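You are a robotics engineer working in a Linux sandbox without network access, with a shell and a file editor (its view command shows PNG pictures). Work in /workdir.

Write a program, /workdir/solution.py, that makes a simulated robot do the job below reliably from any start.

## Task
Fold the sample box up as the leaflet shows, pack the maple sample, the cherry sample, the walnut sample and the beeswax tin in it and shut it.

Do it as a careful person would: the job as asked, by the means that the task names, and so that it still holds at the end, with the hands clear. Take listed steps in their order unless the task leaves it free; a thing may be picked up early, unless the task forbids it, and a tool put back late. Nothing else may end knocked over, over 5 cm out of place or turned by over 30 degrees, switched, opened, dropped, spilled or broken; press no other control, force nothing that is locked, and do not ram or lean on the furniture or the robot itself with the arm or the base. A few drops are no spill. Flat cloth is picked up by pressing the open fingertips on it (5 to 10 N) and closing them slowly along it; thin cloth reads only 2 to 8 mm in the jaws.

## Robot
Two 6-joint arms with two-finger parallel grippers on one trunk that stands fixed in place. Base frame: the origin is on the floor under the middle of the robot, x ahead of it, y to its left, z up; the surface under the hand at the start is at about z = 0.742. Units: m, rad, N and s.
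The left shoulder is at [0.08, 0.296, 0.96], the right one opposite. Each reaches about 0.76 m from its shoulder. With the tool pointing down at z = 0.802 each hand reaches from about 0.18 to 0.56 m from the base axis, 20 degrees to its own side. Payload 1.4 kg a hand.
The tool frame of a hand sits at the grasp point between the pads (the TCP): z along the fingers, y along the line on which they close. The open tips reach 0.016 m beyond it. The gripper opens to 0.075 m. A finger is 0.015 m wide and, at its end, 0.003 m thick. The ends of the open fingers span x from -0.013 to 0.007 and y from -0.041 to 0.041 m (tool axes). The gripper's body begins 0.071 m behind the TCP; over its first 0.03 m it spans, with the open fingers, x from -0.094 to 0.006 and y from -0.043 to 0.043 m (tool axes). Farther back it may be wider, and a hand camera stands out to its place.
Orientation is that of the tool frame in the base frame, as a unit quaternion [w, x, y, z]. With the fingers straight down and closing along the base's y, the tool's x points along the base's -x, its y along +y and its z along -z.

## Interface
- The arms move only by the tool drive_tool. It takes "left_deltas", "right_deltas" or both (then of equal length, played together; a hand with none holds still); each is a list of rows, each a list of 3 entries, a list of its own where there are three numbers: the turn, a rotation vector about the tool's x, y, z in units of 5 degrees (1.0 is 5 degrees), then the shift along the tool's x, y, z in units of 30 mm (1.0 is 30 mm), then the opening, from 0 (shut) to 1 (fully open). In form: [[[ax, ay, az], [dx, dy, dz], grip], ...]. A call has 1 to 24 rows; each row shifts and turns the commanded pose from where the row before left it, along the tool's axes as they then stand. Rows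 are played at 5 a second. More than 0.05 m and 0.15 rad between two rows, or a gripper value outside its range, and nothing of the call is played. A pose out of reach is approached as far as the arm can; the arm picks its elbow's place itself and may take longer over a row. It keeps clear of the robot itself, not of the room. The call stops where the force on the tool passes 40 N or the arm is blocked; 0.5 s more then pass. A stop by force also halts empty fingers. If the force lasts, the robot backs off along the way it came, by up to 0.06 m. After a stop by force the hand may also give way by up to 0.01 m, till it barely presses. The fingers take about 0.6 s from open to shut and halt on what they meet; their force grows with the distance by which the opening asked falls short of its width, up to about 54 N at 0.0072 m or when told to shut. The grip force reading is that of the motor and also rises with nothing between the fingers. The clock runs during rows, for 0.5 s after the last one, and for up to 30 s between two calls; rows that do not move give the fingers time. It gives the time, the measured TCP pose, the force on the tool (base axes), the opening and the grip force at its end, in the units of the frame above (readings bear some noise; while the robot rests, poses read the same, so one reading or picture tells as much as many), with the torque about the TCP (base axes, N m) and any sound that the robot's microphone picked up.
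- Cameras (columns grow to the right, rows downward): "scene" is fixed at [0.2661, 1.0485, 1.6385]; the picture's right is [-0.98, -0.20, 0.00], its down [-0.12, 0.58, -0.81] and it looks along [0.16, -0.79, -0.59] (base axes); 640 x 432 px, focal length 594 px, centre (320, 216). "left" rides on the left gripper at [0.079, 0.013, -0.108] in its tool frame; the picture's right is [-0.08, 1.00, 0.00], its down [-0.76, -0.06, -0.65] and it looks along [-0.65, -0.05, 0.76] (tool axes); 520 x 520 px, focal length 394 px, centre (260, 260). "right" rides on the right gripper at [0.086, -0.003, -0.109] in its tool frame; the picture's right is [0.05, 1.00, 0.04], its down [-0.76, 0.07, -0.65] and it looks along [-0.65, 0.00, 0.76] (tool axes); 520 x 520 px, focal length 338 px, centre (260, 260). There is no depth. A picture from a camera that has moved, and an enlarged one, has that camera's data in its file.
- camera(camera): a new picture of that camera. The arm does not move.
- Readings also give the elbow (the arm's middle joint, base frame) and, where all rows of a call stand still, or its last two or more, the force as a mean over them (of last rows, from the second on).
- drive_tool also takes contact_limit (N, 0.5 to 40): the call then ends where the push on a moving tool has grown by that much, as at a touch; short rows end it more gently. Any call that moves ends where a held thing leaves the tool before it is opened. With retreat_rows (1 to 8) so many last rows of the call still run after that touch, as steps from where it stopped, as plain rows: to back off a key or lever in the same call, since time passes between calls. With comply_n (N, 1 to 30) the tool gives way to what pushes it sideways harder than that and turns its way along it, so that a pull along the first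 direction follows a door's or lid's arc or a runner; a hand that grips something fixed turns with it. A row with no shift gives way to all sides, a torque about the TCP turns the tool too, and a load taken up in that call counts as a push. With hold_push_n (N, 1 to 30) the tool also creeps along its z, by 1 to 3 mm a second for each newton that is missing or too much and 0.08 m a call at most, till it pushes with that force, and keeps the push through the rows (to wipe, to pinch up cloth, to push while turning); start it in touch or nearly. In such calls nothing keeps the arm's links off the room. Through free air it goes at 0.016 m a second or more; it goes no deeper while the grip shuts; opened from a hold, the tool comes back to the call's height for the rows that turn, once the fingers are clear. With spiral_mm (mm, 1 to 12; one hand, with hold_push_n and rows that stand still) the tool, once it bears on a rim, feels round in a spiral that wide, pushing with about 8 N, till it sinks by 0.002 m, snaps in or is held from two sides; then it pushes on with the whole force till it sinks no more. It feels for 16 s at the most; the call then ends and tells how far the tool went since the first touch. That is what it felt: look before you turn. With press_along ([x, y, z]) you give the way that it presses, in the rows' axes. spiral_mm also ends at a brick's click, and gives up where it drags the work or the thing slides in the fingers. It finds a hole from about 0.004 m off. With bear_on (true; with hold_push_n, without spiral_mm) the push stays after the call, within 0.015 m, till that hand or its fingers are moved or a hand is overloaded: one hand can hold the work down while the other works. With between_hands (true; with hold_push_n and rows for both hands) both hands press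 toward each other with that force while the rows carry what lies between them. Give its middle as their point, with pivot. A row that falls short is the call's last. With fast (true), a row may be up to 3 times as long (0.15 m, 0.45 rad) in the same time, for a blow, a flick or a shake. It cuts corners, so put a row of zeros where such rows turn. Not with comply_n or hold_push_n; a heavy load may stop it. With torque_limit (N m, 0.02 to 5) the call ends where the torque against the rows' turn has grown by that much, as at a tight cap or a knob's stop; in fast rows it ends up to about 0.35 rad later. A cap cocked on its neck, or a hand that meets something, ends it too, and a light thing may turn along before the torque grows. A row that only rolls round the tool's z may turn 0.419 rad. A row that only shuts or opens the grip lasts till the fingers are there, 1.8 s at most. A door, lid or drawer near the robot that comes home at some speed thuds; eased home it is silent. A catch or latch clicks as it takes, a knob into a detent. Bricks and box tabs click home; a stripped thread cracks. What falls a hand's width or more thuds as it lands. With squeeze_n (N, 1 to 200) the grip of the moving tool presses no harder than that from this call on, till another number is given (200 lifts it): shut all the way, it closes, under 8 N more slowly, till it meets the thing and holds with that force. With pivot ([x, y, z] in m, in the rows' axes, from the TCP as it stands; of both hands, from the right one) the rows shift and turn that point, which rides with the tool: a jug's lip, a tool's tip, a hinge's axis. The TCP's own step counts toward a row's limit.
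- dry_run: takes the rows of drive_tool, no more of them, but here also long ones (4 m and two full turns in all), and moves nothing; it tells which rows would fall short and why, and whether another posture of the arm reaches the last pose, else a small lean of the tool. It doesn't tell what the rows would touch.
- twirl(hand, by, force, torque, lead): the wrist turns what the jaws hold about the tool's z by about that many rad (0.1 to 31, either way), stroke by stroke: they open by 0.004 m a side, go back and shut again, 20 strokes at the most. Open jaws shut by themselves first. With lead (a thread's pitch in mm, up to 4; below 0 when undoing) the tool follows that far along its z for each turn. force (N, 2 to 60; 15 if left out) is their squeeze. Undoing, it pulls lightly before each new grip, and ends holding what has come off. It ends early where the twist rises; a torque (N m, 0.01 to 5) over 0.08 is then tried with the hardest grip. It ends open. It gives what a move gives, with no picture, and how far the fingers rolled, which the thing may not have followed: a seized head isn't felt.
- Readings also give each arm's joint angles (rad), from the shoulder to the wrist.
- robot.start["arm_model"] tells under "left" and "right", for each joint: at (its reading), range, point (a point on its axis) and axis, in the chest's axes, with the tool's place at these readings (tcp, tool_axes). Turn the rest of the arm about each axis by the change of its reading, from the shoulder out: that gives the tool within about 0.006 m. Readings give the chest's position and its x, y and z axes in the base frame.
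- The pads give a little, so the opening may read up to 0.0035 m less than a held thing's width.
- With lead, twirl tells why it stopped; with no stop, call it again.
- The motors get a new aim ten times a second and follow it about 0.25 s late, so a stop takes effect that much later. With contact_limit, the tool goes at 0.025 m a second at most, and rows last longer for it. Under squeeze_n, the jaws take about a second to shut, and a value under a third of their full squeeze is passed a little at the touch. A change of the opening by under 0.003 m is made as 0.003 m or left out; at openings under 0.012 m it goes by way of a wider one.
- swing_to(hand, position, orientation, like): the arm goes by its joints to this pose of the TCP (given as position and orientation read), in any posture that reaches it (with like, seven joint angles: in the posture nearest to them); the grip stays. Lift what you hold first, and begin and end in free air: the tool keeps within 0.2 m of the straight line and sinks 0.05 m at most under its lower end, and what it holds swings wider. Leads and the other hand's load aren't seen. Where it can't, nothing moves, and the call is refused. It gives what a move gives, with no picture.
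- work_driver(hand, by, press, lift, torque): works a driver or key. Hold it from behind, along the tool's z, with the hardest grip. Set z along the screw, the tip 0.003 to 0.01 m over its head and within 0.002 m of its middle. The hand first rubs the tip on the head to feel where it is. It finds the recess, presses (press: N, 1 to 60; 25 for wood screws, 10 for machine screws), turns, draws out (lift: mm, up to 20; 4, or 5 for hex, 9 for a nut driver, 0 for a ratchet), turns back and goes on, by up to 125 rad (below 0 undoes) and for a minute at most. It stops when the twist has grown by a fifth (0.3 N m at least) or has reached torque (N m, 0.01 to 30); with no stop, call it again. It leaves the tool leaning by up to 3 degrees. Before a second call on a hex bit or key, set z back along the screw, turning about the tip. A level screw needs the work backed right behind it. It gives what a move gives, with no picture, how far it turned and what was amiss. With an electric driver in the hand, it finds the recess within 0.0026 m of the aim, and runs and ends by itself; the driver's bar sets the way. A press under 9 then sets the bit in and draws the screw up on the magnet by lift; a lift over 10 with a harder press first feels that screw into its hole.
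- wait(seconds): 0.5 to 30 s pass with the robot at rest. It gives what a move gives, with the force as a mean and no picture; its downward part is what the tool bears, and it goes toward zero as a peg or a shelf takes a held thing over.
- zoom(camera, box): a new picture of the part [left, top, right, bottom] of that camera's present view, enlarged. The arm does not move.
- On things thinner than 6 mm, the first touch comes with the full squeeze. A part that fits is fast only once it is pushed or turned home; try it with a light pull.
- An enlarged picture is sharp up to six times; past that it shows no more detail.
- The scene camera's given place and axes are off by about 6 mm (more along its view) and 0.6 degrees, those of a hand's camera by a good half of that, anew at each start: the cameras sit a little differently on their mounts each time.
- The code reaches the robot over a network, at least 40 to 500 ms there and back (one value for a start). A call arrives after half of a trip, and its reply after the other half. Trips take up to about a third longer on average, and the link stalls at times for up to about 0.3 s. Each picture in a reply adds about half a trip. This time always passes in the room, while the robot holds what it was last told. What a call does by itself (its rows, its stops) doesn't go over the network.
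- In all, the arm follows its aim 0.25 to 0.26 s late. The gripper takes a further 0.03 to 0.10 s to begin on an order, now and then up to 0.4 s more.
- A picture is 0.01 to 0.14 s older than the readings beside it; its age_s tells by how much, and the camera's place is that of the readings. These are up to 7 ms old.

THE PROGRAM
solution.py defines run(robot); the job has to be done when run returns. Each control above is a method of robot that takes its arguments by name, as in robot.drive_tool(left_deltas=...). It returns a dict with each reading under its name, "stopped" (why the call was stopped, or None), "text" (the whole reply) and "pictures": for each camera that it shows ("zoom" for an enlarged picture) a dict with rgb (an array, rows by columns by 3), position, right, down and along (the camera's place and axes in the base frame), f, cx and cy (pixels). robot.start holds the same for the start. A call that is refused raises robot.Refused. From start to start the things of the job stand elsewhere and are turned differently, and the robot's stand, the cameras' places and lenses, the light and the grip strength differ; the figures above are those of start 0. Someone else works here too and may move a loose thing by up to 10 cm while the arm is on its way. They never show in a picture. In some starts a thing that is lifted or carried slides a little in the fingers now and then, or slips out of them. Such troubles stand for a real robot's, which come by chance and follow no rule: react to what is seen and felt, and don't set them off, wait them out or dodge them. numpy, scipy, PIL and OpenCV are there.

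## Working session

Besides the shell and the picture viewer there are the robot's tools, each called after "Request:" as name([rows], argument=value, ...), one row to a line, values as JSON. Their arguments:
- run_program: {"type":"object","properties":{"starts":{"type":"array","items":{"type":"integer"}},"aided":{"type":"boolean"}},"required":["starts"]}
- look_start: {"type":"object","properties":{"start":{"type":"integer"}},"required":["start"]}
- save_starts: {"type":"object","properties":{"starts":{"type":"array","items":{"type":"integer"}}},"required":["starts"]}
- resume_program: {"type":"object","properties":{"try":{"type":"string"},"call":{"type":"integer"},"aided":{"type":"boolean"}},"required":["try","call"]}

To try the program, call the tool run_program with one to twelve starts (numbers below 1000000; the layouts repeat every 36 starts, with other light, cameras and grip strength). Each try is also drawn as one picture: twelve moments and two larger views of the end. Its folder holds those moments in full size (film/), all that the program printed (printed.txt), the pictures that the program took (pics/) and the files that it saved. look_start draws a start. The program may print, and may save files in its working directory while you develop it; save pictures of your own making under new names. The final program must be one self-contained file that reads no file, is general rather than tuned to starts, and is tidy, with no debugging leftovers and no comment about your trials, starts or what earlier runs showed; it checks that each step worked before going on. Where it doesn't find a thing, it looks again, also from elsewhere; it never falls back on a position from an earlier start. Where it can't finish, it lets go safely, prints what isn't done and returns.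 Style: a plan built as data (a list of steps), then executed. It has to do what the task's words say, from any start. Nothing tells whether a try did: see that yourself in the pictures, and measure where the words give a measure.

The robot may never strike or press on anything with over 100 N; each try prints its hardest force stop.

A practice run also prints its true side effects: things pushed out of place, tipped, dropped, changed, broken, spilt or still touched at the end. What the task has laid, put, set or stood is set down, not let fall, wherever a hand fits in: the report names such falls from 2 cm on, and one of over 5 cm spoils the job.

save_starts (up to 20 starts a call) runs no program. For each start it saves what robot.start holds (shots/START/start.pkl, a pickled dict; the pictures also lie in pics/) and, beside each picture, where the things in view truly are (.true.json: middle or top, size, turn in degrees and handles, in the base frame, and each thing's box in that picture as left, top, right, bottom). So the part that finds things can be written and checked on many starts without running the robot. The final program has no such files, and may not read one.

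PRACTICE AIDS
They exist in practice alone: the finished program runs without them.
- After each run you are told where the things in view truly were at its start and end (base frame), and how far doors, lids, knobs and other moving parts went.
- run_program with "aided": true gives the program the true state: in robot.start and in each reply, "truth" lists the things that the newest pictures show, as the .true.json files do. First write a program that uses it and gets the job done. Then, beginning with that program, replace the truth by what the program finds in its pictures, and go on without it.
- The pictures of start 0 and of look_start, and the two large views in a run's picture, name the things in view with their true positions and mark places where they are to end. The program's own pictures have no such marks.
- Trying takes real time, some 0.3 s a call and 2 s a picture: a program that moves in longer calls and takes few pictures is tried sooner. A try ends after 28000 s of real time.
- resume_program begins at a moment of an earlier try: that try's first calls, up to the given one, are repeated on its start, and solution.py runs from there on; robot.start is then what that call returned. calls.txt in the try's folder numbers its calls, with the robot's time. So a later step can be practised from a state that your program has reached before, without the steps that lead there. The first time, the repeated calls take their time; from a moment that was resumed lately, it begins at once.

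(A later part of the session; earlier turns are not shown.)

```bash
cd /workdir && sed -n 1,290p src/fold.py
```

```text
# ---------------------------------------------------------------- folding

ROLLED = ("front wall", "wall top", "inner wall")
# Where the base lies for the work: how far toward the front's hand, least distance from the robot,
# and how much table there has to be round some points of its middle line, given by how far they lie toward the lid.
STATIONS = {"first": (0.07, 0.44, 0.19, (-0.03, 0.17)), "front": (0.07, 0.395, 0.09, (-0.03, 0.17)),
            "back": (-0.01, 0.395, 0.09, (-0.11, 0.09)), "wing": (-0.01, 0.395, 0.132, (0.2, 0.23))}
# Angles of back wall and lid as both are lifted by their free edge.
RISING = ((0, 0), (1, 1), (4, 4), (11, 10), (19, 15), (32, 16), (48, 16), (64, 16), (79, 16), (90, 17))
CLOSING = {"back wall": (12, 98), "lid": (5, 95), "flap": (20, 100)}
STAND_OFF = pose(None, (0.03, 0, -0.06))


def springback(angle):
    """By how many degrees a crease opens again after it was bent that far."""
    return min(angle, 0.42 * angle + 6)


def corner_drop(R):
    """How far the middle of a leaning fingertip stands above its lower corner."""
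    return 0.005 * abs(R[2, 0]) * EZ


class Crease:
    """A panel's crease, at the spot where a finger works it."""

    DEPTH, BEHIND = 0.014, 0.012

    def __init__(self, carton, name, spot=(0, 0)):
        panel, T = carton.panels[name], carton.place
        self.name, self.width = name, np.ptp(panel.corners @ panel.axis)
        self.length = max(np.max((carton.panels[other].corners - panel.crease) @ panel.out) for other in carton.carried_by(name))
        self.span, self.radius = self.length + self.BEHIND, self.length - self.DEPTH
        self.out, self.axis = T[:3, :3] @ panel.out, T[:3, :3] @ panel.axis
        self.origin = apply(T, panel.crease)
        self.origin += self.axis * (self.axis @ (carton.at(*spot, 0) - self.origin))

    def radial(self, angle):
        return cosd(angle) * self.out + sind(angle) * EZ

    def normal(self, angle):
        return self.radial(angle + 90)

    def finger(self, R, gap):
        """The tip of the outer finger's pad in the tool frame."""
        return TIP + np.sign(R[:, 1] @ self.out) * gap / 2 * EY

    def straddles(self):
        """(Cost, orientation) of a hand whose jaws close across the crease."""
        for side, lean in itertools.product((1, -1), range(-40, 41, 10)):
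            yield lean ** 2 / 30, turn(self.out, lean) @ tool_axes(-EZ, side * self.axis)

    def above(self, R):
        return tip_at(R, self.origin + 0.02 * self.out + 0.08 * EZ)

    def pinched(self, R, roll):
        """The pose with the inner fingertip on the card just behind the crease and the outer one at the panel's edge."""
        point = self.origin - self.BEHIND * self.out + CARD / 2 * EZ + corner_drop(R)
        return tip_at(turn(self.axis, roll) @ R, point, self.finger(R, -self.span))

    def pinching(self, R, roll, opening=None, push=4, press=23):
        return Goal(self.pinched(R, roll), -press * EZ - push * self.out, self.finger(R, -self.span), opening, 2)

    def pushed(self, angle, moment=0.0):
        """Where the tip of a finger is that holds the panel at an angle, and the force that it needs."""
        face = self.origin - CARD / 2 * self.normal(angle)
        if angle > 90:
            return face + self.radius * self.radial(angle), moment / self.radius * (self.normal(angle) - 0.25 * self.radial(angle))
        way, depth = self.normal(max(angle, 80)), min(self.DEPTH, self.length * sind(angle))
        return face + self.length * self.radial(angle) - depth * EZ, moment / self.length * way / (way @ self.normal(angle))

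    def stages(self, R, start, peak):
        """Poses that a hand passes as it pushes the panel from one angle to another."""
        return [self.above(R)] + [tip_at(R, self.pushed(angle)[0] + outside * self.out, self.finger(R, gap))
                                  for angle, gap, outside in ((start, 0.066, 0.008), (min(80, peak), 0.035, 0), (peak, 0.035, 0))]

    def held_at(self, point):
        """The angle at which the panel is held by a finger with its tip at this point, and the tip's distance from the crease."""
        run, rise = (point - self.origin) @ self.out, (point - self.origin) @ EZ
        radius = max(np.hypot(run, rise), CARD)
        if run > CARD / 2:
            return np.degrees(np.arccos(min(1, (run - CARD / 2) / self.length))), radius
        return np.degrees(np.arctan2(-run, rise) + np.arcsin(CARD / 2 / radius)) + 90, radius


class Job(Bench):
    stiffness = 0.026

    def hand(self, role):
        """The hand at the box's "front" or the one at its "lid"."""
        return HANDS[(role == "lid") == (self.carton.near > 0)]

    def lies_at(self, target, within):
        middle = pose(None, (0, 0.07, 0))
        miss = difference(self.carton.place @ middle, target @ middle)
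        print('   station miss', miss[:2]*1000, np.degrees(miss[5:])) #D
        return np.linalg.norm(miss[:2]) < within and abs(miss[5]) < 4 * within

    def slide(self, station):
        """Drags the flat blank to a station with the fingertips of both hands."""
        carton, rig, target, middle = self.carton, self.rig, self.workplace(station), pose(None, (0, 0.07, 0))
        for within in (0.01 if self.setbacks else 0.015, 0.015, 0.017, 0.02, 0.025):
            if self.lies_at(target, within):
                return
            motions = [blend(carton.place @ middle, target @ middle, share) @ inverse(carton.place @ middle)
                       for share in np.linspace(0, 1.08, 7)]
            ways = {}
            for hand in HANDS:
                self.park(hand)
                self.set_gap(hand, 0)
            for role, lidwards in (("front", (-60, -105)), ("lid", (200, 260, 305))):
                hand, options = self.hand(role), []
                for nearer, lidward in itertools.product((0, 65), lidwards):
                    track = [apply(motion, carton.at(nearer, lidward, 1.5)) for motion in motions]
                    points = (track[0] + 0.03 * EZ, *track[::3], track[-1] + 0.06 * EZ)
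                    options += [Option(2 * cost + nearer / 30, [tip_at(R, point) for point in points], (R, track))
                                for cost, R in self.leanings(hand, track[3], 30) if self.tabletop.room(np.array(track)) > 0.015]
                option = self.choose(hand, options, still=2)
                self.travel(hand, option.postures[0])
                R, track = option.detail
                pull = 5 * (track[-1] - track[0]) / max(0.008, np.linalg.norm(track[-1] - track[0]))
                ways[hand] = [Goal(option.poses[1], -11 * EZ, TIP)] + [Goal(tip_at(R, p + 0.0008 * pull), pull - 11 * EZ, TIP) for p in track[1:]]
            rig.move({hand: [Goal(way[0].pose)] + way for hand, way in ways.items()}, speed=0.03)
            for _ in range(3):
                lags = {hand: (apply(way[-1].pose, TIP) - apply(rig.tool(hand), TIP)) * (1, 1, 0) for hand, way in ways.items()}
                print('    lags', [l*1000 for l in lags.values()]) #D
                if np.abs(list(lags.values())).max() < 0.005:
                    break
                rig.move({hand: Goal(pose(None, np.clip(lag, -0.02, 0.02)) @ rig.aim(hand), rig.arms[hand].load[:3], TIP)
                          for hand, lag in lags.items()}, speed=0.03)
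            stand = {hand: rig.tool(hand) for hand in HANDS}
            rig.move({hand: [Goal(T, -7 * EZ, TIP), Goal(T), Goal(raised(T, 0.05), rows=3)] for hand, T in stand.items()})
            carton.place = target.copy()
            self.inspect(self.hand("front"), 0.12)
        raise Failure("the blank doesn't slide to its place")

    def haul(self, station, handles, within=0.012):
        """Draws the box to a station by one of its walls, unless the lid is over them."""
        hand, rig, carton, target = self.hand("front"), self.rig, self.carton, self.workplace(station)
        for _ in range(3):
            if self.lies_at(target, within) or carton.ajar() < 60:
                return
            motion = target @ inverse(carton.place)
            options = [Option(cost, [withdrawn(T), T, motion @ T, withdrawn(motion @ T)]) for cost, T in self.clasps(handles)]
            self.free_hands()
            self.park(other_hand(hand))
            option = self.choose(hand, options, 0.03, but=carton.carried_by(*handles), still=2)
            self.approach(hand, option, 0.034)
            T = self.clasp(hand, option, 0, 40)
            goal = Goal(target @ inverse(carton.place) @ T)
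            rig.move({hand: goal}, speed=0.06, rest=1)
            self.settle(hand, goal, 0.003)
            self.let_go(hand)
            carton.place = target.copy()
            self.inspect(hand)
        raise Failure("the box doesn't come to its place")

    def prise(self, name, firsts, seconds, least=13):
        """Starts the first panel: one hand springs its edge off the table in a pinch, so that the other gets a deeper bite."""
        rig, carton, starter, finisher = self.rig, self.carton, self.hand("lid"), self.hand("front")
        if carton.angles[name] >= least:
            return

        def options(spots, roll):
            for cost, *spot in spots:
                crease = Crease(carton, name, spot)
                yield from (Option(cost + more, [crease.above(R), crease.pinched(R, -5), crease.pinched(R, roll)], (R, spot))
                            for more, R in crease.straddles() if R[2, 0] < (0.4 if roll > 10 else 1))

        self.free_hands()
        second, first = self.team(self.feasible(finisher, options(seconds, 34), 0.07, press=22),
                                  self.feasible(starter, options(firsts, 6), 0.063, press=22))
        self.approach(starter, first, 0.063)
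        self.approach(finisher, second, 0.07, joining=True)
        self.recheck(*HANDS)
        self.unsure = {name: (0, 50)}
        (R, start), (S, finish) = ((option.detail[0], Crease(carton, name, option.detail[1])) for option in (first, second))
        push = self.feel_edge(starter, R, start)
        rig.move({starter: [start.pinching(R, -4.5, push=push, press=10), start.pinching(R, -3.5)]})
        s1(self, starter, start.finger(R, start.span), 'pressed'); print(angles(rig.robot)) #D
        self.bite(starter, R, start, -3.5, start.span - 0.0032)
        rig.move({starter: [start.pinching(R, roll) for roll in (0, 3, 6)]})
        print('     sprung', rig.gap(starter), rig.reply[starter+'_gripper_force'], angles(rig.robot)) #D
        finish.origin += finish.out * (finish.out @ (start.origin - finish.origin))
        rig.move({finisher: [Goal(raised(finish.pinched(S, -1), 0.02)), Goal(finish.pinched(S, -1)), finish.pinching(S, -1, push=0)]}, speed=0.06)
        s1(self, finisher, finish.finger(S, -rig.gap(finisher)), 'pressed'); print(angles(rig.robot)) #D
        self.bite(finisher, S, finish, -1, finish.span)
        peek(self, finisher, 'bitten') #D
        rig.move({starter: start.pinching(R, 6, 0.072, 0), finisher: finish.pinching(S, 0)})
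        self.let_go(starter, 0.08)
        print('     alone', rig.gap(finisher), rig.reply[finisher+'_gripper_force'], angles(rig.robot)) #D
        tighter = rig.arms[finisher].grip * 0.075 - 0.0032
        rig.move({finisher: [finish.pinching(S, roll, tighter if roll > 17 else None) for roll in range(2, 35, 4)]})
        print('     peak', rig.gap(finisher), rig.reply[finisher+'_gripper_force'], angles(rig.robot)); s1(self, finisher, finish.finger(S, -rig.gap(finisher))) #D
        rig.move({finisher: [*(finish.pinching(S, roll) for roll in (26, 18, 12)), finish.pinching(S, 9, 0.072, 0)]})
        self.let_go(finisher, 0.08)
        self.watch(*HANDS, reach=0.03)
        if carton.angles[name] < least:
            raise Failure(f"the {name} doesn't come off the table")

    def feel_edge(self, hand, R, crease):
        """Sets the outer fingertip on the table and slides it in till it shoves a flat panel's edge. Gives the push that this took."""
        rig, tip, tipped, push = self.rig, crease.finger(R, crease.span), turn(crease.axis, -6) @ R, 1.5
        edge = crease.pushed(0)[0] + corner_drop(R)
        over = Goal(tip_at(tipped, edge + 0.008 * (crease.out + EZ), tip))
        rig.move({hand: over}, speed=0.08)
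        self.settle(hand, over, 0.002)
        for step in (0.008, 0.003, 0.003, 0.003, 0.003):
            rig.move({hand: Goal(raised(rig.aim(hand), -step))}, speed=0.04, rest=2)
            s1(self, hand, tip, 'touch') #D
            if rig.push(hand, tip)[2] < -1.8:
                break
        inside = vec(*(edge - 0.005 * crease.out)[:2], apply(rig.tool(hand), tip)[2])
        for _ in range(8):
            rig.move({hand: Goal(tip_at(tipped, inside, tip), -1.3 * EZ - push * crease.out, tip, rows=2)}, speed=0.02, rest=1)
            s1(self, hand, tip, 'edge %.1f' % push) #D
            if (apply(rig.tool(hand), tip) - inside) @ crease.out < 0.0015:
                break
            push += 0.6
        crease.origin += (np.eye(3) - np.outer(crease.axis, crease.axis)) @ (apply(rig.tool(hand), tip) - edge)
        return push

    def bite(self, hand, R, crease, roll, gap):
        """Closes the jaws of a pinching hand step by step, till they squeeze the panel."""
        for closer in np.arange(3) * 0.0032:
            self.rig.move({hand: crease.pinching(R, roll, gap - closer)}, rest=1)
            print('     bite', self.rig.gap(hand), self.rig.reply[hand+'_gripper_force'], angles(self.rig.robot)) #D
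            if self.rig.reply[hand + "_gripper_force"] > 9:
                return
        if self.rig.reply[hand + "_gripper_force"] < 6:
            raise Failure(f"the jaws get no hold of the {crease.name}")

    def lever(self, role, name, pins, handles, tilt, lags=(0,), least=12):
        """Starts a flat panel's crease: one hand pins the panel to the table, the other tilts the box up by a wall."""
        hand, rig, carton = self.hand(role), self.rig, self.carton
        crease, risen, options = Crease(carton, name), copy.copy(carton), []
        if carton.angles[name] >= least:
            return

        def tilted(T, angle, lag=0.0):
            """A pose that goes along with the box, but for a share of the turn, by which the wall bends or swivels in the jaws."""
            pivot = T[:3, 3] if abs(T[:3, 1] @ crease.axis) > 0.7 else apply(withdrawn(T, -0.028), TIP)
            return about(crease.origin, turn(crease.axis, -angle)) @ about(pivot, turn(crease.axis, lag * angle)) @ T

        for (cost, T), lag in itertools.product(self.clasps(handles), lags):
            options.append(Option(cost + 40 * lag, [withdrawn(T), T, tilted(T, tilt / 2, lag), tilted(T, tilt, lag)], lag))
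        risen.place = tilted(carton.place, tilt)
        self.free_hands()
        lifters = self.feasible(hand, options, 0.03, but=carton.carried_by(*handles))
        option = self.hold(other_hand(hand), pins, lifters, 27, risen.blocks(but=carton.carried_by(name)))
        lag, rest = option.detail, tilt - springback(tilt)
        print('    lag', lag) #D
        self.approach(hand, option, 0.034, joining=True)
        T, crease = self.clasp(hand, option, 0, 13 if lag else 30), Crease(carton, name)
        self.unsure = {name: (0, 45)}
        rig.move({hand: [Goal(tilted(T, angle, lag), 1.5 * EZ) for angle in np.linspace(0, tilt, 6)[1:]]}, speed=0.06, rest=1)
        s1(self, hand) #D
        peek(self, tag='lever') #D
        rig.move({hand: [Goal(tilted(T, angle, lag)) for angle in np.linspace(tilt, rest, 4)]}, speed=0.08)
        self.let_go(other_hand(hand), 0.08)
        rig.move({hand: [Goal(tilted(T, angle, lag)) for angle in np.linspace(rest, 0, 4)]}, speed=0.06, rest=1)
        self.let_go(hand)
        self.watch(*HANDS)
        if carton.angles[name] < least:
            raise Failure(f"the {name} stays flat")

    def hoist(self, name, holds, handles, tilt, least=10):
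        """Starts a flat panel's crease: one hand holds the base down, the other lifts the lid by a standing panel."""
        hand, rig, carton = self.hand("lid"), self.rig, self.carton
        if carton.angles[name] >= least:
            return

        def lifted(T, angle):
            crease = Crease(carton, name)
            return about(crease.origin, turn(crease.axis, angle - carton.angles[name])) @ T

        options = [Option(cost, [withdrawn(T), T, lifted(T, tilt / 2), lifted(T, tilt)]) for cost, T in self.clasps(handles)]
        self.free_hands()
        option = self.hold(other_hand(hand), holds, self.feasible(hand, options, 0.03, but=list(handles)), 15)
        self.approach(hand, option, 0.034, joining=True)
        T, rest = self.clasp(hand, option, 0, 30), tilt - springback(tilt)
        self.unsure = {name: (0, 45), "lid": (-10, 25)}
        rig.move({hand: [Goal(lifted(T, angle), EZ) for angle in np.linspace(carton.angles[name], tilt, 6)]}, speed=0.1, rest=1)
        s1(self, hand); peek(self, tag='lever') #D
        rig.move({hand: [Goal(lifted(T, angle)) for angle in np.linspace(tilt, rest, 4)]}, speed=0.1, rest=1)
        self.let_go(hand)
        carton.angles[name] = rest
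        self.watch(hand)
```

```bash
cd /workdir && sed -n 291,560p src/fold.py
```

```text
        if carton.angles[name] < least:
            raise Failure(f"the {name} stays flat")

    def sweep(self, hand, R, crease, peak):
        """Pushes a raised panel over to an angle with the pad of one finger, and eases it back."""
        rig, start = self.rig, self.carton.angles[crease.name]
        wide, lift = max(0.035, crease.length * cosd(start) + 0.019), corner_drop(R)

        def goal(angle, share=1.0, extra=0.0):
            gap = np.interp(angle, (start, max(80, start + 1)), (wide, 0.035))
            point, force = crease.pushed(angle, self.stiffness * crease.width * springback(max(angle, 90)))
            tip, force = crease.finger(R, gap), force * np.interp(angle - start, (0, 25), (0.8, 1.05 if angle <= 90 else 0.95))
            return Goal(tip_at(R, point + lift, tip), share * force + extra * unit(force), tip, gap)

        first = goal(start, 0)
        beside = pose(None, 0.008 * crease.out) @ first.pose
        rig.move({hand: [Goal(withdrawn(beside, 0.035), opening=first.opening), Goal(beside), first]}, speed=0.06)
        angle, extra = start, 0.0
        if start < 60:
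            rig.move({hand: [goal(angle) for angle in (start, *np.linspace(start, 60, 7))]}, speed=0.02)
            angle = 60
            s1(self, hand, crease.finger(R, rig.gap(hand)), '60') #D
        for _ in range(18):
            aim = min(angle + 10, peak)
            rig.move({hand: goal(aim, min(1, (aim - start) / springback(aim)), extra)}, speed=0.02)
            before, (angle, radius) = angle, crease.held_at(apply(rig.tool(hand), crease.finger(R, rig.gap(hand))) - lift)
            print('     ~ %.0f is %.0f r %.0f' % (aim, angle, 1000 * radius), 'ff', dirn(self, rig.arms[hand].load[:3]), 'push', dirn(self, rig.push(hand, crease.finger(R, 0.035))), true_angle(self, crease.name)) #D
            if angle > min(peak - 1.5, 165) or radius > crease.length + 0.003 or (extra == 16 and angle < before + 0.3):
                break
            crease.radius = crease.length - np.clip(crease.length - radius + 0.002, 0.01, crease.DEPTH)
            extra = np.clip(extra + np.interp(angle, (100, 140), (0.08, 0.4)) * max(aim + 3 - angle, -3), -2, 0 if before <= 80 < angle else 16)
        if peak > 165:
            angle = peak
            rig.move({hand: goal(peak, 1, 12)}, speed=0.02, rest=3)
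        peek(self, hand, 'peak') #D
        rest = angle - springback(angle)
        back = [goal(step, max(0, 0.7 * (step - rest) / (angle - rest))) for step in np.linspace(angle, rest - 12, 8)]
        rig.move({hand: back + [Goal(withdrawn(back[-1].pose, 0.045)), Goal(crease.above(R))]}, speed=0.05, rest=1)
        self.carton.angles[crease.name] = rest

    def nudge(self, hand, R, crease, angle):
        """Pushes a panel that leans in too far back to an angle, with the inner finger."""
        def goal(angle, depth=0.008):
            point = crease.origin + crease.length * crease.radial(angle) - CARD / 2 * crease.out - depth * EZ
            return Goal(tip_at(R, point, crease.finger(R, -0.035)))

        clear = max(95, self.carton.angles[crease.name]) + 12
        self.set_gap(hand, 0.035)
        self.rig.move({hand: [goal(clear, -0.02), goal(clear), goal(angle)]}, speed=0.04, rest=1)
        self.settle(hand, goal(angle))
        self.rig.move({hand: [goal(clear), goal(clear, -0.02), Goal(crease.above(R))]}, speed=0.05, rest=1)

    def fold(self, role, name, spots, holds, peak, least, most=180):
        """Folds a panel over to a peak angle, at one of the spots, so that it stays between two angles."""
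        hand, carton, options = self.hand(role), self.carton, []
        if least <= carton.angles[name] <= most:
            return
        for cost, *spot in spots:
            crease = Crease(carton, name, spot)
            options += [Option(cost + more, crease.stages(R, carton.angles[name], peak), (R, spot)) for more, R in crease.straddles()]
        self.free_hands()
        option = self.hold(other_hand(hand), holds, self.feasible(hand, options, 0.06, carton.carried_by(name), press=22, pressing=-1))
        (R, spot), aim = option.detail, (least + most) / 2
        self.travel(hand, option.postures[0])
        self.recheck(hand)
        for _ in range(4):
            self.unsure = {name: (0, 120), **{ear: (-55, 5) for ear in carton.carried_by(name)[1:]}}
            if carton.angles[name] < least:
                self.sweep(hand, R, Crease(carton, name, spot), peak)
                self.watch(hand)
            else:
                self.nudge(hand, R, Crease(carton, name, spot), aim)
                self.watch(hand)
                aim += (least + most) / 2 - carton.angles[name]
            if least <= carton.angles[name] <= most:
                return
        raise Failure(f"the {name} doesn't stay up")

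    def on_ear(self, name, angle, facing, lean):
        """The pose of a hand that has an ear between its jaws."""
        ear = self.carton.panels[name]
        up = self.carton.panels[ear.parent].out
        R = turn(ear.axis, max(0, -angle)) @ tool_axes(-up, facing * ear.out) @ turn(EY, lean)
        return (self.carton.frames({name: angle, ear.parent: 92})[name]
                @ tip_at(R, ear.crease + (0.041 + 0.003 * facing) * ear.out + 0.045 * up, vec(-0.007, 0, -0.002)))

    def twist(self, name, holds, peak=72, least=22):
        """Starts an ear's crease by twisting it inward between the jaws."""
        hand, rig, carton = self.hand("front"), self.rig, self.carton
        side, start, options = carton.panels[name].parent, carton.angles[name], []
        if start >= least:
            return
        for facing, lean in itertools.product((1, -1), range(-30, 31, 15)):
            poses = [self.on_ear(name, angle, facing, lean) for angle in (start, 40, peak + 15)]
            options.append(Option(abs(lean) / 2, [raised(poses[0], 0.05), *poses, raised(poses[1], 0.05)], (facing, lean)))
        self.free_hands()
        option = self.hold(other_hand(hand), holds, self.feasible(hand, options, 0.026, but=[name, side]))
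        self.approach(hand, option, 0.04, joining=True)
        self.recheck(hand)

        def grasp(angle):
            return self.on_ear(name, angle, *option.detail)

        for _ in range(3):
            self.unsure = {side: (55, 100), name: (-45, 90)}
            first, start, rest = grasp(carton.angles[name]), max(carton.angles[name], 0), peak - 4 - springback(peak)
            rig.move({hand: [Goal(raised(first, 0.04)), Goal(first), Goal(grasp(start), opening=0.02), Goal(grasp(start), opening=0.005, rows=3)]}, speed=0.06)
            rig.move({hand: [Goal(grasp(angle)) for angle in np.linspace(start, peak, 7)]}, speed=0.04, rest=1)
            s1(self, hand); print('      ', np.degrees(difference(rig.aim(hand), rig.tool(hand))[3:]), angles(rig.robot)) #D
            rig.move({hand: [Goal(grasp(angle), opening=gap) for angle, gap in np.linspace((peak - 5, 0.013), (rest, 0.03), 4)]
                      + [Goal(raised(grasp(rest), 0.05))]}, speed=0.06, rest=1)
            carton.angles[name] = rest
            self.watch(hand)
            if carton.angles[name] >= least:
                return
            peak += 12
        raise Failure(f"the {name} doesn't stay in")

    def nip(self, role, name, holds, peak=169, least=85):
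        """Pushes an ear round with one finger, and nips it against its side so that both stay square."""
        hand, rig, carton = self.hand(role), self.rig, self.carton
        lidward = carton.panels[name].out[1]
        side = Crease(carton, carton.panels[name].parent, (0, 78 * lidward))
        if carton.angles[name] >= least:
            return

        def goal(R, angle, nipped=None):
            """The finger slides up the ear and toward its crease, so that the side leans out and the ear's foot clears the base."""
            radius, up = np.interp(angle, (45, 105, 135), (0.047, 0.035, 0.038)), np.interp(angle, (45, 105), (0.039, 0.047))
            inward = nipped + 0.004 if nipped else radius * sind(angle)
            gap = nipped + 0.003 if nipped else max(0, inward + 0.014)
            point = side.origin - inward * side.out + carton.way(0, radius * cosd(angle) * lidward, up)
            return Goal(tip_at(R, point, side.finger(R, -gap) - (0.005, 0, 0.015)), opening=gap)

        def first(R):
            return goal(R, carton.angles[name] - 32)

        def overhang(R):
            """How much the finger's leading edge bears down on the ear."""
            return max(0, -R[2] @ (EX if R[:, 0] @ carton.way(0, lidward, 0) < 0 else vec(-0.87, 0, 0.5)))

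        options = [Option(cost + 70 * overhang(R), [raised(first(R).pose, 0.045), first(R).pose, goal(R, 90).pose, goal(R, 165).pose,
                                                    raised(goal(R, 60).pose, 0.055)], R) for cost, R in side.straddles() if abs(R[2, 0]) < 0.4]
        self.free_hands()
        hold = self.hold_by if carton.locked else self.hold
        option = hold(other_hand(hand), holds, self.feasible(hand, options, 0.052, but=[name, side.name]))
        R = option.detail
        self.approach(hand, option, first(R).opening, joining=True)
        self.recheck(hand)
        for _ in range(3):
            self.unsure, side = {name: (-45, 130)}, Crease(carton, side.name, (0, 78 * lidward))
            way = [goal(R, angle) for angle in np.linspace(carton.angles[name] - 32, 105, 7)]
            closing = [goal(R, *stage) for stage in ((118, 0.029), (135, 0.025), (165, 0.05 * sind(peak)))]
            rig.move({hand: [Goal(raised(first(R).pose, 0.045), opening=first(R).opening), *way, *closing]}, speed=0.05, rest=3)
            caught = np.linalg.norm((rig.aim(hand) - rig.tool(hand))[:3, 3]) > 0.024
            s1(self, hand); print('      ', angles(rig.robot)); peek(self, hand, 'nip') #D
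            rig.move({hand: [*closing[1::-1], goal(R, 90), goal(R, 60), Goal(raised(goal(R, 60).pose, 0.055))]}, speed=0.05, rest=1)
            carton.angles.update({name: 50 if caught else peak - springback(peak), side.name: 90.5 if carton.locked else 89})
            if caught:
                self.nudge(hand, R, Crease(carton, side.name, (0, 42 * lidward)), 70)
            self.watch(hand)
            if not caught and carton.angles[name] >= least:
                return
            peak = min(peak + 4, 173)
        raise Failure(f"the {name} doesn't stay in")

    def rolling(self, R, angles, gap):
        """The goal for the leading finger that holds the front wall, its top and the inner wall at these angles."""
        carton, depth, total = self.carton, 0.019, sum(angles)
        frames, inward = carton.frames(dict(zip(ROLLED, angles))), carton.way(0, 1, 0)
        T = frames["inner wall"]
        contact = apply(T, (0, -0.1873 + depth * np.interp(total, (100, 120), (0, 1)), -CARD / 2))
        tip = contact - np.interp(total, (100, 120), (1, 0)) * (min(depth, contact[2] - self.table) * EZ + 0.27 * depth * inward) - 0.003 * inward
        force = np.interp(angles[0], (15, 60), (3.8, 2.6)) * inward + np.interp(angles[0], (0, 30, 85), (1, 0, -1.5)) * EZ
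        point = TIP + np.sign(R[:, 1] @ inward) * gap / 2 * EY
        return Goal(tip_at(R, tip + corner_drop(R), point), force, point, gap)

    def straddling(self, R, lidward, up, push=0.0, press=0.0, gap=0.066):
        """The goal for the inner finger of a hand whose jaws close across the front wall."""
        carton = self.carton
        tip = TIP + np.sign(R[:, 1] @ carton.way(0, 1, 0)) * gap / 2 * EY
        return Goal(tip_at(R, carton.at(0, lidward, up) + corner_drop(R), tip), carton.way(0, push, -press), tip, gap)

    def roll_front(self, holds):
        """Folds the front wall up, rolls it over the ears and locks its tabs in their slots."""
        hand, carton, crease = self.hand("front"), self.carton, Crease(self.carton, "wall top")
        braced = ("near side", "far side", "near front ear", "far front ear")
        if carton.locked:
            return
        options = [Option(cost, [crease.above(R), *(self.rolling(R, angles, 0.045).pose
                                                    for angles in ((0, 15, 0), (45, 40, 5), (90, 60, 10), (90, 90, 80)))], R)
                   for cost, R in crease.straddles()]
        self.free_hands()
        option = self.hold(other_hand(hand), holds, self.feasible(hand, options, 0.066, but=ROLLED))
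        R, start = option.detail, vec(*(carton.angles[name] for name in ROLLED))
        self.travel(hand, option.postures[0])
        self.recheck(hand)
        self.unsure = dict(zip(ROLLED, ((10, 91), (10, 95), (5, 105))))
        (self.gather if start.sum() > 125 else self.curl)(hand, R, start)
        carton.angles.update(zip(ROLLED, (50, 55, 64)))
        self.clinch(hand, R)
        self.seat_tabs(hand, R)
        carton.angles.update(zip((*ROLLED, *braced), (89.5, 83, 96.5, *[90] * 4)))
        carton.locked, self.unsure = {*ROLLED, *braced}, {}
        self.watch(hand)

    def curl(self, hand, R, start):
        """Pushes the front wall up by the inner wall's edge, and bends that over the ears."""
        rig, (wall, top, inner) = self.rig, start
        first = pose(None, self.carton.way(0, -0.007, 0)) @ self.rolling(R, start, 0.012).pose
        rig.move({hand: [Goal(raised(first, 0.03), opening=0.012), Goal(first)]}, speed=0.06)
        stages = [(*start, 0.012), (wall + 6, top + 12, inner + 6, 0.012), (max(35, wall + 10), max(40, top + 12), inner + 11, 0.03),
                  (85, max(50, top + 22), inner + 11, 0.06)]
        rig.move({hand: [self.rolling(R, values[:3], values[3]) for a, b in zip(stages, stages[1:]) for values in np.linspace(a, b, 5)[1:]]}, speed=0.025)
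        s2(self, hand, 'up') #D
        for press in (8, 8, 12, 15):
            over = [self.straddling(R, *stage) for stage in ((-51, 64, 1.5, 3.5), (-48, 54, 1.5, 5), (-48, 42, 1.5, press))]
            rig.move({hand: over}, speed=0.025, rest=1)
            s2(self, hand, 'over') #D
            if self.carton.measure(apply(rig.tool(hand), over[-1].point) - corner_drop(R))[2] < 46:
                return
            rig.move({hand: self.straddling(R, -54, 72, 2, 2)}, speed=0.025)
        raise Failure("the inner wall doesn't go over the ears")

    def gather(self, hand, R, start):
        """Pushes a rolled front wall that has sprung back up again with the outer finger, and gets the inner one over the inner wall."""
        stages = [(-13 - 51 * cosd(angle), 51 * sind(angle) - 8, push, 0, 0.07)
                  for angle, push in np.linspace((min(start[0], 48), 1), (90, 3.5), 4)]
        beside = [(stages[0][0] - 8, up, 0, 0, 0.07) for up in (75, stages[0][1])]
        self.rig.move({hand: [self.straddling(R, *stage) for stage in (*beside, *stages, (-13, 45, 3.5, 0, 0.07), (-39, 45, 3.5, 0, 0.044))]}, speed=0.03)
        s2(self, hand, 'gathered') #D

    def clinch(self, hand, R):
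        """Squeezes the inner wall home at its foot. Its tabs drag on the base; tilting the jaws eases them."""
        rig, axis = self.rig, np.cross(self.carton.way(0, 1, 0), EZ)
        rig.move({hand: [self.straddling(R, -46, 36, 0.5, 5, 0.042), self.straddling(R, -52, 26, 0, 3, 0.034)]}, speed=0.025)
        T = self.straddling(R, -70, 6, gap=0.013).pose
        for _ in range(3):
            rig.move({hand: self.straddling(R, -52, 4, 0, 4, 0.034)}, speed=0.025, rest=1)
            s2(self, hand, 'down') #D
            for tilt in (0, 9, 0):
                rig.move({hand: Goal(about(apply(T, TIP), turn(axis, tilt)) @ T, opening=0, rows=5)}, rest=4, squeeze_n=200)
                s2(self, hand, 'shut %d' % tilt) #D
                if rig.gap(hand) < 0.0115:
                    return
        raise Failure("the inner wall doesn't go home")

    def seat_tabs(self, hand, R):
        """Rocks the squeezing jaws so that the tabs dip into their slots, then presses on the wall's top till both click."""
        rig, T = self.rig, self.rig.tool(hand)
        for tilt in range(0, 19, 3):
            rocked = about(apply(T, TIP), turn(np.cross(EZ, self.carton.way(0, 1, 0)), tilt)) @ T
            rig.move({hand: Goal(rocked, -18 * EZ, rows=2)})
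            s2(self, hand, 'rocked %d' % tilt) #D
            if rig.clicks or tilt and rig.gap(hand) > 0.0112:
                break
        rig.move({hand: [Goal(rocked, -8 * EZ), Goal(rocked, opening=0.03, rows=3), Goal(rocked, rows=2), Goal(raised(T, 0.01)), Goal(raised(T, 0.065))]}, speed=0.06)
        s2(self, hand, 'off') #D
        self.set_gap(hand, 0)
        for lidward in (-75.5, -79, -72.5):
            T = tip_at(R, self.carton.at(0, lidward, 54))
            rig.move({hand: [Goal(raised(T, 0.012)), Goal(T), Goal(T, -27 * EZ, TIP), Goal(T, -27 * EZ, TIP, rows=2),
                             Goal(T), Goal(raised(T, 0.05))]}, speed=0.06)
            s2(self, hand, 'pressed %d' % self.rig.clicks) #D
            if rig.clicks >= 2:
                return
        raise Failure("the tabs don't click into their slots")
```

```bash
cd /workdir && cat src/shut.py
```

```text
    # ------------------------------------------------------------ the back wall and the lid

    def lidding(self, R, wall, lid, share=1.0):
        """The goal for shut fingers that hold back wall and lid at these angles, their tips a little past the free edge."""
        carton, front = self.carton, self.carton.way(0, -1, 0)
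        steep = 180 - carton.ajar() + carton.angles["flap"] > 46
        name, lidward, angle = ("lid", 0.2855, wall + lid) if steep else ("flap", 0.328, wall + lid + 25)
        T = carton.frames({"back wall": wall, "lid": lid, "flap": carton.angles["flap"] + 10 * share})[name]
        edge = apply(T, (0, lidward, -CARD / 2))
        depth = min(np.interp(angle, (40, 90), (0.025, 0.032)), 1.1 * ((edge - corner_drop(R))[2] - self.table - 0.005))
        rise = np.interp(wall + lid, (60, 140), (30, -50))
        force = share * np.interp(wall + lid, (20, 60), (2, 1.2)) * (cosd(rise) * front + sind(rise) * EZ)
        corner = TIP + np.sign(R[:, 1] @ front) * 0.003 * EY
        return Goal(tip_at(R, edge + depth * (sind(28) * front - cosd(28) * EZ if angle < 62 else -T[:3, 1]), corner), force, corner)

    def lifting(self, R, stages):
        """The goals for a hand that comes down behind the lid and takes it through those stages that lie ahead."""
        carton = self.carton
        touching = self.lidding(R, carton.angles["back wall"], carton.angles["lid"], 0).pose
        return ([Goal(pose(None, carton.way(0, 0.012 + 0.6 * up, up)) @ touching) for up in (0.055, 0)]
                + [self.lidding(R, *stage) for stage in stages[:-1] if sum(stage) > 178 - carton.ajar()] + [self.lidding(R, *stages[-1])])

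    def slanted(self, lidward, lean):
        """(Cost, orientation) of a hand that leans along the box, its fingers pointing toward the lid (1) or the front (-1)."""
        tilt = turn(np.cross(self.carton.way(0, lidward, 0), EZ), lean)
        for side, aside in itertools.product((1, -1), (0, 15, -15, 30, -30)):
            yield abs(aside) / 2, tilt @ tool_axes(-EZ, self.carton.way(side, 0, 0)) @ turn(EY, aside)

    def lifters(self, way):
        options = [Option(cost, [goal.pose for goal in way(R)], R) for cost, R in self.slanted(-1, 50)]
        return self.feasible(self.hand("lid"), options, but=self.carton.carried_by("back wall"))

    def raise_back(self, handles, least=30):
        """Folds the back wall up against the ears; let go, it springs about half way back."""
        hand, carton = self.hand("lid"), self.carton
        if carton.angles["back wall"] >= least:
            return

        def easing(R):
            goals = [self.lidding(R, *stage) for stage in ((72, 9, 0.5), (52, 3, 0), (30, 0, 0))]
            return goals + [Goal(pose(None, carton.way(0, 0.04, 0.05)) @ goals[-1].pose)]

        self.free_hands()
        option = self.hold_by(other_hand(hand), handles, self.lifters(lambda R: self.lifting(R, RISING) + easing(R)))
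        R = option.detail
        self.approach(hand, option, 0, joining=True)
        self.recheck(hand)
        self.unsure = {"back wall": (10, 92), "lid": (-5, 90)}
        self.rig.move({hand: self.lifting(R, RISING)}, speed=0.06, rest=7)
        s1(self, hand); peek(self, tag='lid') #D
        peek(self, other_hand(hand), 'lid') #D
        self.rig.move({hand: easing(R)}, speed=0.08, rest=1)
        carton.angles.update({"back wall": 39, "lid": 5})
        self.inspect(other_hand(hand))
        if carton.angles["back wall"] < least:
            raise Failure("the back wall doesn't come up")

    def lay_back(self, handles, most=20):
        """Bends the lid back down to the table, where its wings and its flap can be folded."""
        hand, rig, carton = self.hand("lid"), self.rig, self.carton

        def goal(R, share, off=0.0, force=0.0):
            T = carton.frames({name: share * carton.angles[name] for name in ("back wall", "lid")})["lid"]
            return Goal(tip_at(R, apply(T, (0, 0.165, CARD / 2 + off)), lowest(R)), -force * T[:3, 2], TIP)

        if 180 - carton.ajar() <= most:
            return
        options = [Option(cost, [goal(R, 1, 0.04).pose, goal(R, 1).pose, goal(R, 0).pose], R)
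                   for cost, R in self.leanings(hand, carton.at(0, 150, 0), 20)]
        self.free_hands()
        option = self.hold_by(other_hand(hand), handles, self.feasible(hand, options, still=2))
        R = option.detail
        self.approach(hand, option, 0, joining=True)
        self.recheck(hand)
        self.unsure = {"back wall": (0, 50), "lid": (-10, 25)}
        rig.move({hand: [goal(R, 1), *(goal(R, share, force=2.5 - share) for share in (0.75, 0.5, 0.25)), goal(R, 0, force=12)]}, speed=0.06, rest=3)
        s1(self, hand); peek(self, tag='lid') #D
        rig.move({hand: [goal(R, 0), goal(R, 0.5), goal(R, 1, 0.04)]}, speed=0.08)
        carton.angles.update({"back wall": 10, "lid": 0})
        self.inspect(other_hand(hand))
        if 180 - carton.ajar() > most:
            raise Failure("the lid doesn't stay down")

    def pinning(self, R, ajar, radius, push, press, gap=0.07):
        """The goal for a hand with one fingertip on the lid, so far from its crease, and the other behind the back wall."""
        carton = self.carton
        point = apply(carton.frames({"back wall": 90, "lid": 90 - ajar})["lid"], (0, 0.1325 + radius, -CARD / 2))
        tip = TIP + np.sign(R[2, 1]) * gap / 2 * EY
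        steeper = turn(np.cross(carton.way(0, 1, 0), EZ), 14)
        return Goal(tip_at(steeper @ R, point, tip), carton.way(0, -push, -press), tip, gap)

    def tucking(self, R, lidward, up, push=0.0, press=0.0, nearer=0.0):
        """The goal for the upper corner of shut fingertips that point at the front of the box."""
        corner = TIP + np.sign(R[2, 1]) * 0.003 * EY
        return Goal(tip_at(R, self.carton.at(nearer, lidward, up), corner), self.carton.way(0, push, -press), corner)

    def guide_flap(self, R, S):
        """Bends the hanging flap in by its edge, a little harder each time, till the other hand can press it down behind the front wall."""
        hand, holder, rig, carton, push = self.hand("front"), self.hand("lid"), self.rig, self.carton, 3.5

        def work(*stages):
            """Gives how far in the guiding fingers have got, and how high the pressing one still is."""
            goals = {hand: [], holder: []}
            for (nearer, lidward, up), force, ajar, press in stages:
                goals[hand].append(self.tucking(R, lidward, up, force, 0, nearer))
                goals[holder].append(self.pinning(S, ajar, 0.055 / cosd(ajar), max(force, 1.5), press))
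            rig.move(goals, speed=0.03, rest=1)
            s1(self, hand, goals[hand][-1].point, '%.1f' % push); s1(self, holder, goals[holder][-1].point); peek(self, hand, 'lid') #D
            guide, presser = (carton.measure(apply(rig.tool(side), way[-1].point)) for side, way in goals.items())
            return guide[1], presser[2]

        work(((0, -116, 68), 0, 24, 3.2), ((0, -100, 68), 0.5, 24, 3.2), ((0, -85, 67), 2.8, 24, 4))
        while push < 9:
            short = -71.5 - work(((0, -70, 66), push, 24, 4.5))[0]
            if short < 0 and work(((0, -69, 59), push, 23, 5), ((15, -69, 58), push, 18, 9), ((40, -69, 58), push, 8, 17))[1] < 62:
                rig.move({hand: [self.tucking(R, -82, 60, 0, 0, 25), self.tucking(R, -116, 90)],
                          holder: self.pinning(S, 0, 0.055, 2, 15)}, speed=0.08)
                return
            push += np.clip(0.3 * short, 0.5, 1.5)
        raise Failure("the flap doesn't go in")

    def tuck_flap(self):
        """Brings the lid over with one hand; the other steadies the box, then guides the flap in behind the front wall."""
        hand, holder, rig, carton = self.hand("front"), self.hand("lid"), self.rig, self.carton
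        stages, steeper = (*RISING, (90, 30), (90, 45)), turn(np.cross(carton.way(0, -1, 0), EZ), 27)
        if carton.ajar() < 13:
            return
        self.free_hands()
        options = [Option(cost, [self.tucking(*stage).pose for stage in ((R, -135, 115), (R, -74, 57), (steeper @ R, -69, 58))], R)
                   for cost, R in self.slanted(1, 45)]
        lifter, option = self.team(self.lifters(lambda R: self.lifting(R, stages)), self.feasible(hand, options, but=ROLLED, still=1))
        R, S = option.detail, lifter.detail
        self.approach(holder, lifter, 0)
        self.approach(hand, option, 0, joining=True)
        self.recheck(*HANDS)
        rig.move({hand: [self.tucking(R, -74, *stage) for stage in ((64,), (56,), (57, 1.5, 10))]}, speed=0.06)
        self.unsure = CLOSING
        rig.move({holder: [*self.lifting(S, stages), self.pinning(S, 43, 0.105, 0.8, 1.6, 0),
                           self.pinning(S, 42, 0.062, 1, 3), self.pinning(S, 33, 0.062, 1.2, 3)]}, speed=0.06)
        rig.move({hand: [self.tucking(R, -74, 57), self.tucking(R, -84, 62), self.tucking(R, -116, 60), self.tucking(steeper @ R, -116, 68)]}, speed=0.1)
        self.guide_flap(steeper @ R, S)
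        carton.angles.update({"back wall": 88, "lid": 90, "flap": 88})
        self.inspect(hand)
        if carton.ajar() >= 13:
            raise Failure("the flap doesn't stay behind the front wall")

    def press_lid(self):
        """Presses the lid level with the walls, where the spring of its flap keeps it."""
        hand, carton = self.hand("front"), self.carton
        options = [Option(cost, [tip_at(R, carton.at(0, -50, up), lowest(R)) for up in (110, 52)])
                   for cost, R in self.leanings(hand, carton.at(0, -50, 50), 30)]
        option = self.choose(hand, options, still=1)
        self.approach(hand, option, 0)
        T, self.unsure = self.recheck(hand) @ option.poses[1], CLOSING
        for press in range(2, 17, 2):
            self.rig.move({hand: Goal(T, -press * EZ, TIP)}, speed=0.04, rest=1)
            s1(self, hand, lowest(T), 'pressed') #D
            height = carton.measure(apply(self.rig.tool(hand), lowest(T)))[2]
            if height < 53.5:
                break
        self.inspect(hand)
        if height > 57 or carton.ajar() > 8:
            raise Failure("the lid doesn't stay shut")

    # ------------------------------------------------------------ mishaps

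    def back_off(self):
        """Gets both hands clear, whatever they were doing: a lifted box is set down, then the worker leaves, then the holder."""
        rig = self.rig
        for hand, T in self.clasping.items():
            if rig.tool(hand)[2, 3] > T[2, 3] + 0.01:
                with contextlib.suppress(Failure):
                    rig.move({hand: Goal(T)}, speed=0.08, rest=1)
        for hand in sorted(HANDS, key=lambda hand: hand in self.clasping or rig.arms[hand].load[2] < -5):
            try:
                self.leave(hand)
            except Failure:
                self.leave(other_hand(hand))
                self.leave(hand)
        for hand in HANDS:
            with contextlib.suppress(Failure):
                self.park(hand)
        for hand in HANDS:
            self.park(hand)

    def leave(self, hand):
        """Lets go of what a hand touches. A thing that is still held goes back to its place."""
        rig, arm = self.rig, self.rig.arms[hand]
        if len(arm.held) and self.grips(hand, self.carried):
            place = self.items[self.carried].place
            self.rise(hand)
            self.travel(hand, arm.solve(raised(place @ self.grasp, 0.06), USUAL_POSTURE)[0])
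            self.put(hand, place)
        elif len(arm.held):
            T = rig.tool(hand) @ inverse(self.grasp)
            self.items[self.carried].place = pose(tool_axes(EZ, T[:3, 0]), (*T[:2, 3], self.table))
            self.carried, arm.held = None, np.zeros((0, 4))
        wider = min(0.075, rig.gap(hand) + 0.012) if rig.gap(hand) > 0.0005 or hand in self.clasping else 0
        pushing = arm.load.any()
        rig.move({hand: [Goal(rig.tool(hand), opening=wider)]}, rest=4, squeeze_n=200)
        self.clasping.pop(hand, None)
        self.rise(hand, 0.06 * pushing)

    def rise(self, hand, least=0.0):
        """Draws a hand up and back along its fingers till it is over the box's walls."""
        T = self.rig.aim(hand)
        way, height = unit(EZ - T[:3, 2]), max(least, self.table + 0.13 - apply(T, TIP)[2])
        for share in (1, 0.75, 0.5):
            above = pose(None, way / way[2] * share * height) @ T
            if self.postures(hand, [above]):
                return self.rig.move({hand: Goal(above)}, speed=0.08)

    def find_box(self):
        try:
            self.inspect(self.hand("front"), 0.048)
        except Failure:
            self.inspect(self.hand("lid"), 0.048)

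    def carry_out(self, words, moves):
        """Does a step of the plan; after a mishap it looks at the box and begins the step anew. Tells whether it worked."""
        for self.setbacks in range(5):
            try:
                if self.setbacks:
                    self.back_off()
                if self.setbacks and self.carton:
                    self.find_box()
                for action, *arguments in moves:
                    dev_before(self, action, arguments) #D
                    action(self, *arguments)
                    dev_after(self) #D
                return True
            except Exception as trouble:
                print(f"Trouble at the step '{words}': {trouble}.")
                dev_trouble(self) #D
        return False
```

```bash
cd /workdir && ./final && head -40 solution.py
```

```text
2783 lines; longest 166 unused ['__lt__']
import contextlib
import copy
import heapq
import itertools
import math
import re

import numpy as np
import cv2
from scipy.optimize import least_squares
from scipy.spatial.distance import cdist
from scipy.spatial.transform import Rotation

# ---------------------------------------------------------------- geometry

HANDS = ("left", "right")
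JOINTS = [0, 1, 3, 4, 5, 6]
EX, EY, EZ = np.eye(3)
IDENTITY = np.eye(4)


def other_hand(hand):
    return HANDS[hand == "left"]


def vec(*values):
    return np.array(values, float)


def unit(v):
    v = np.asarray(v, float)
    return v / np.linalg.norm(v)


def sind(degrees):
    return np.sin(np.radians(degrees))


def cosd(degrees):
    return np.cos(np.radians(degrees))
```

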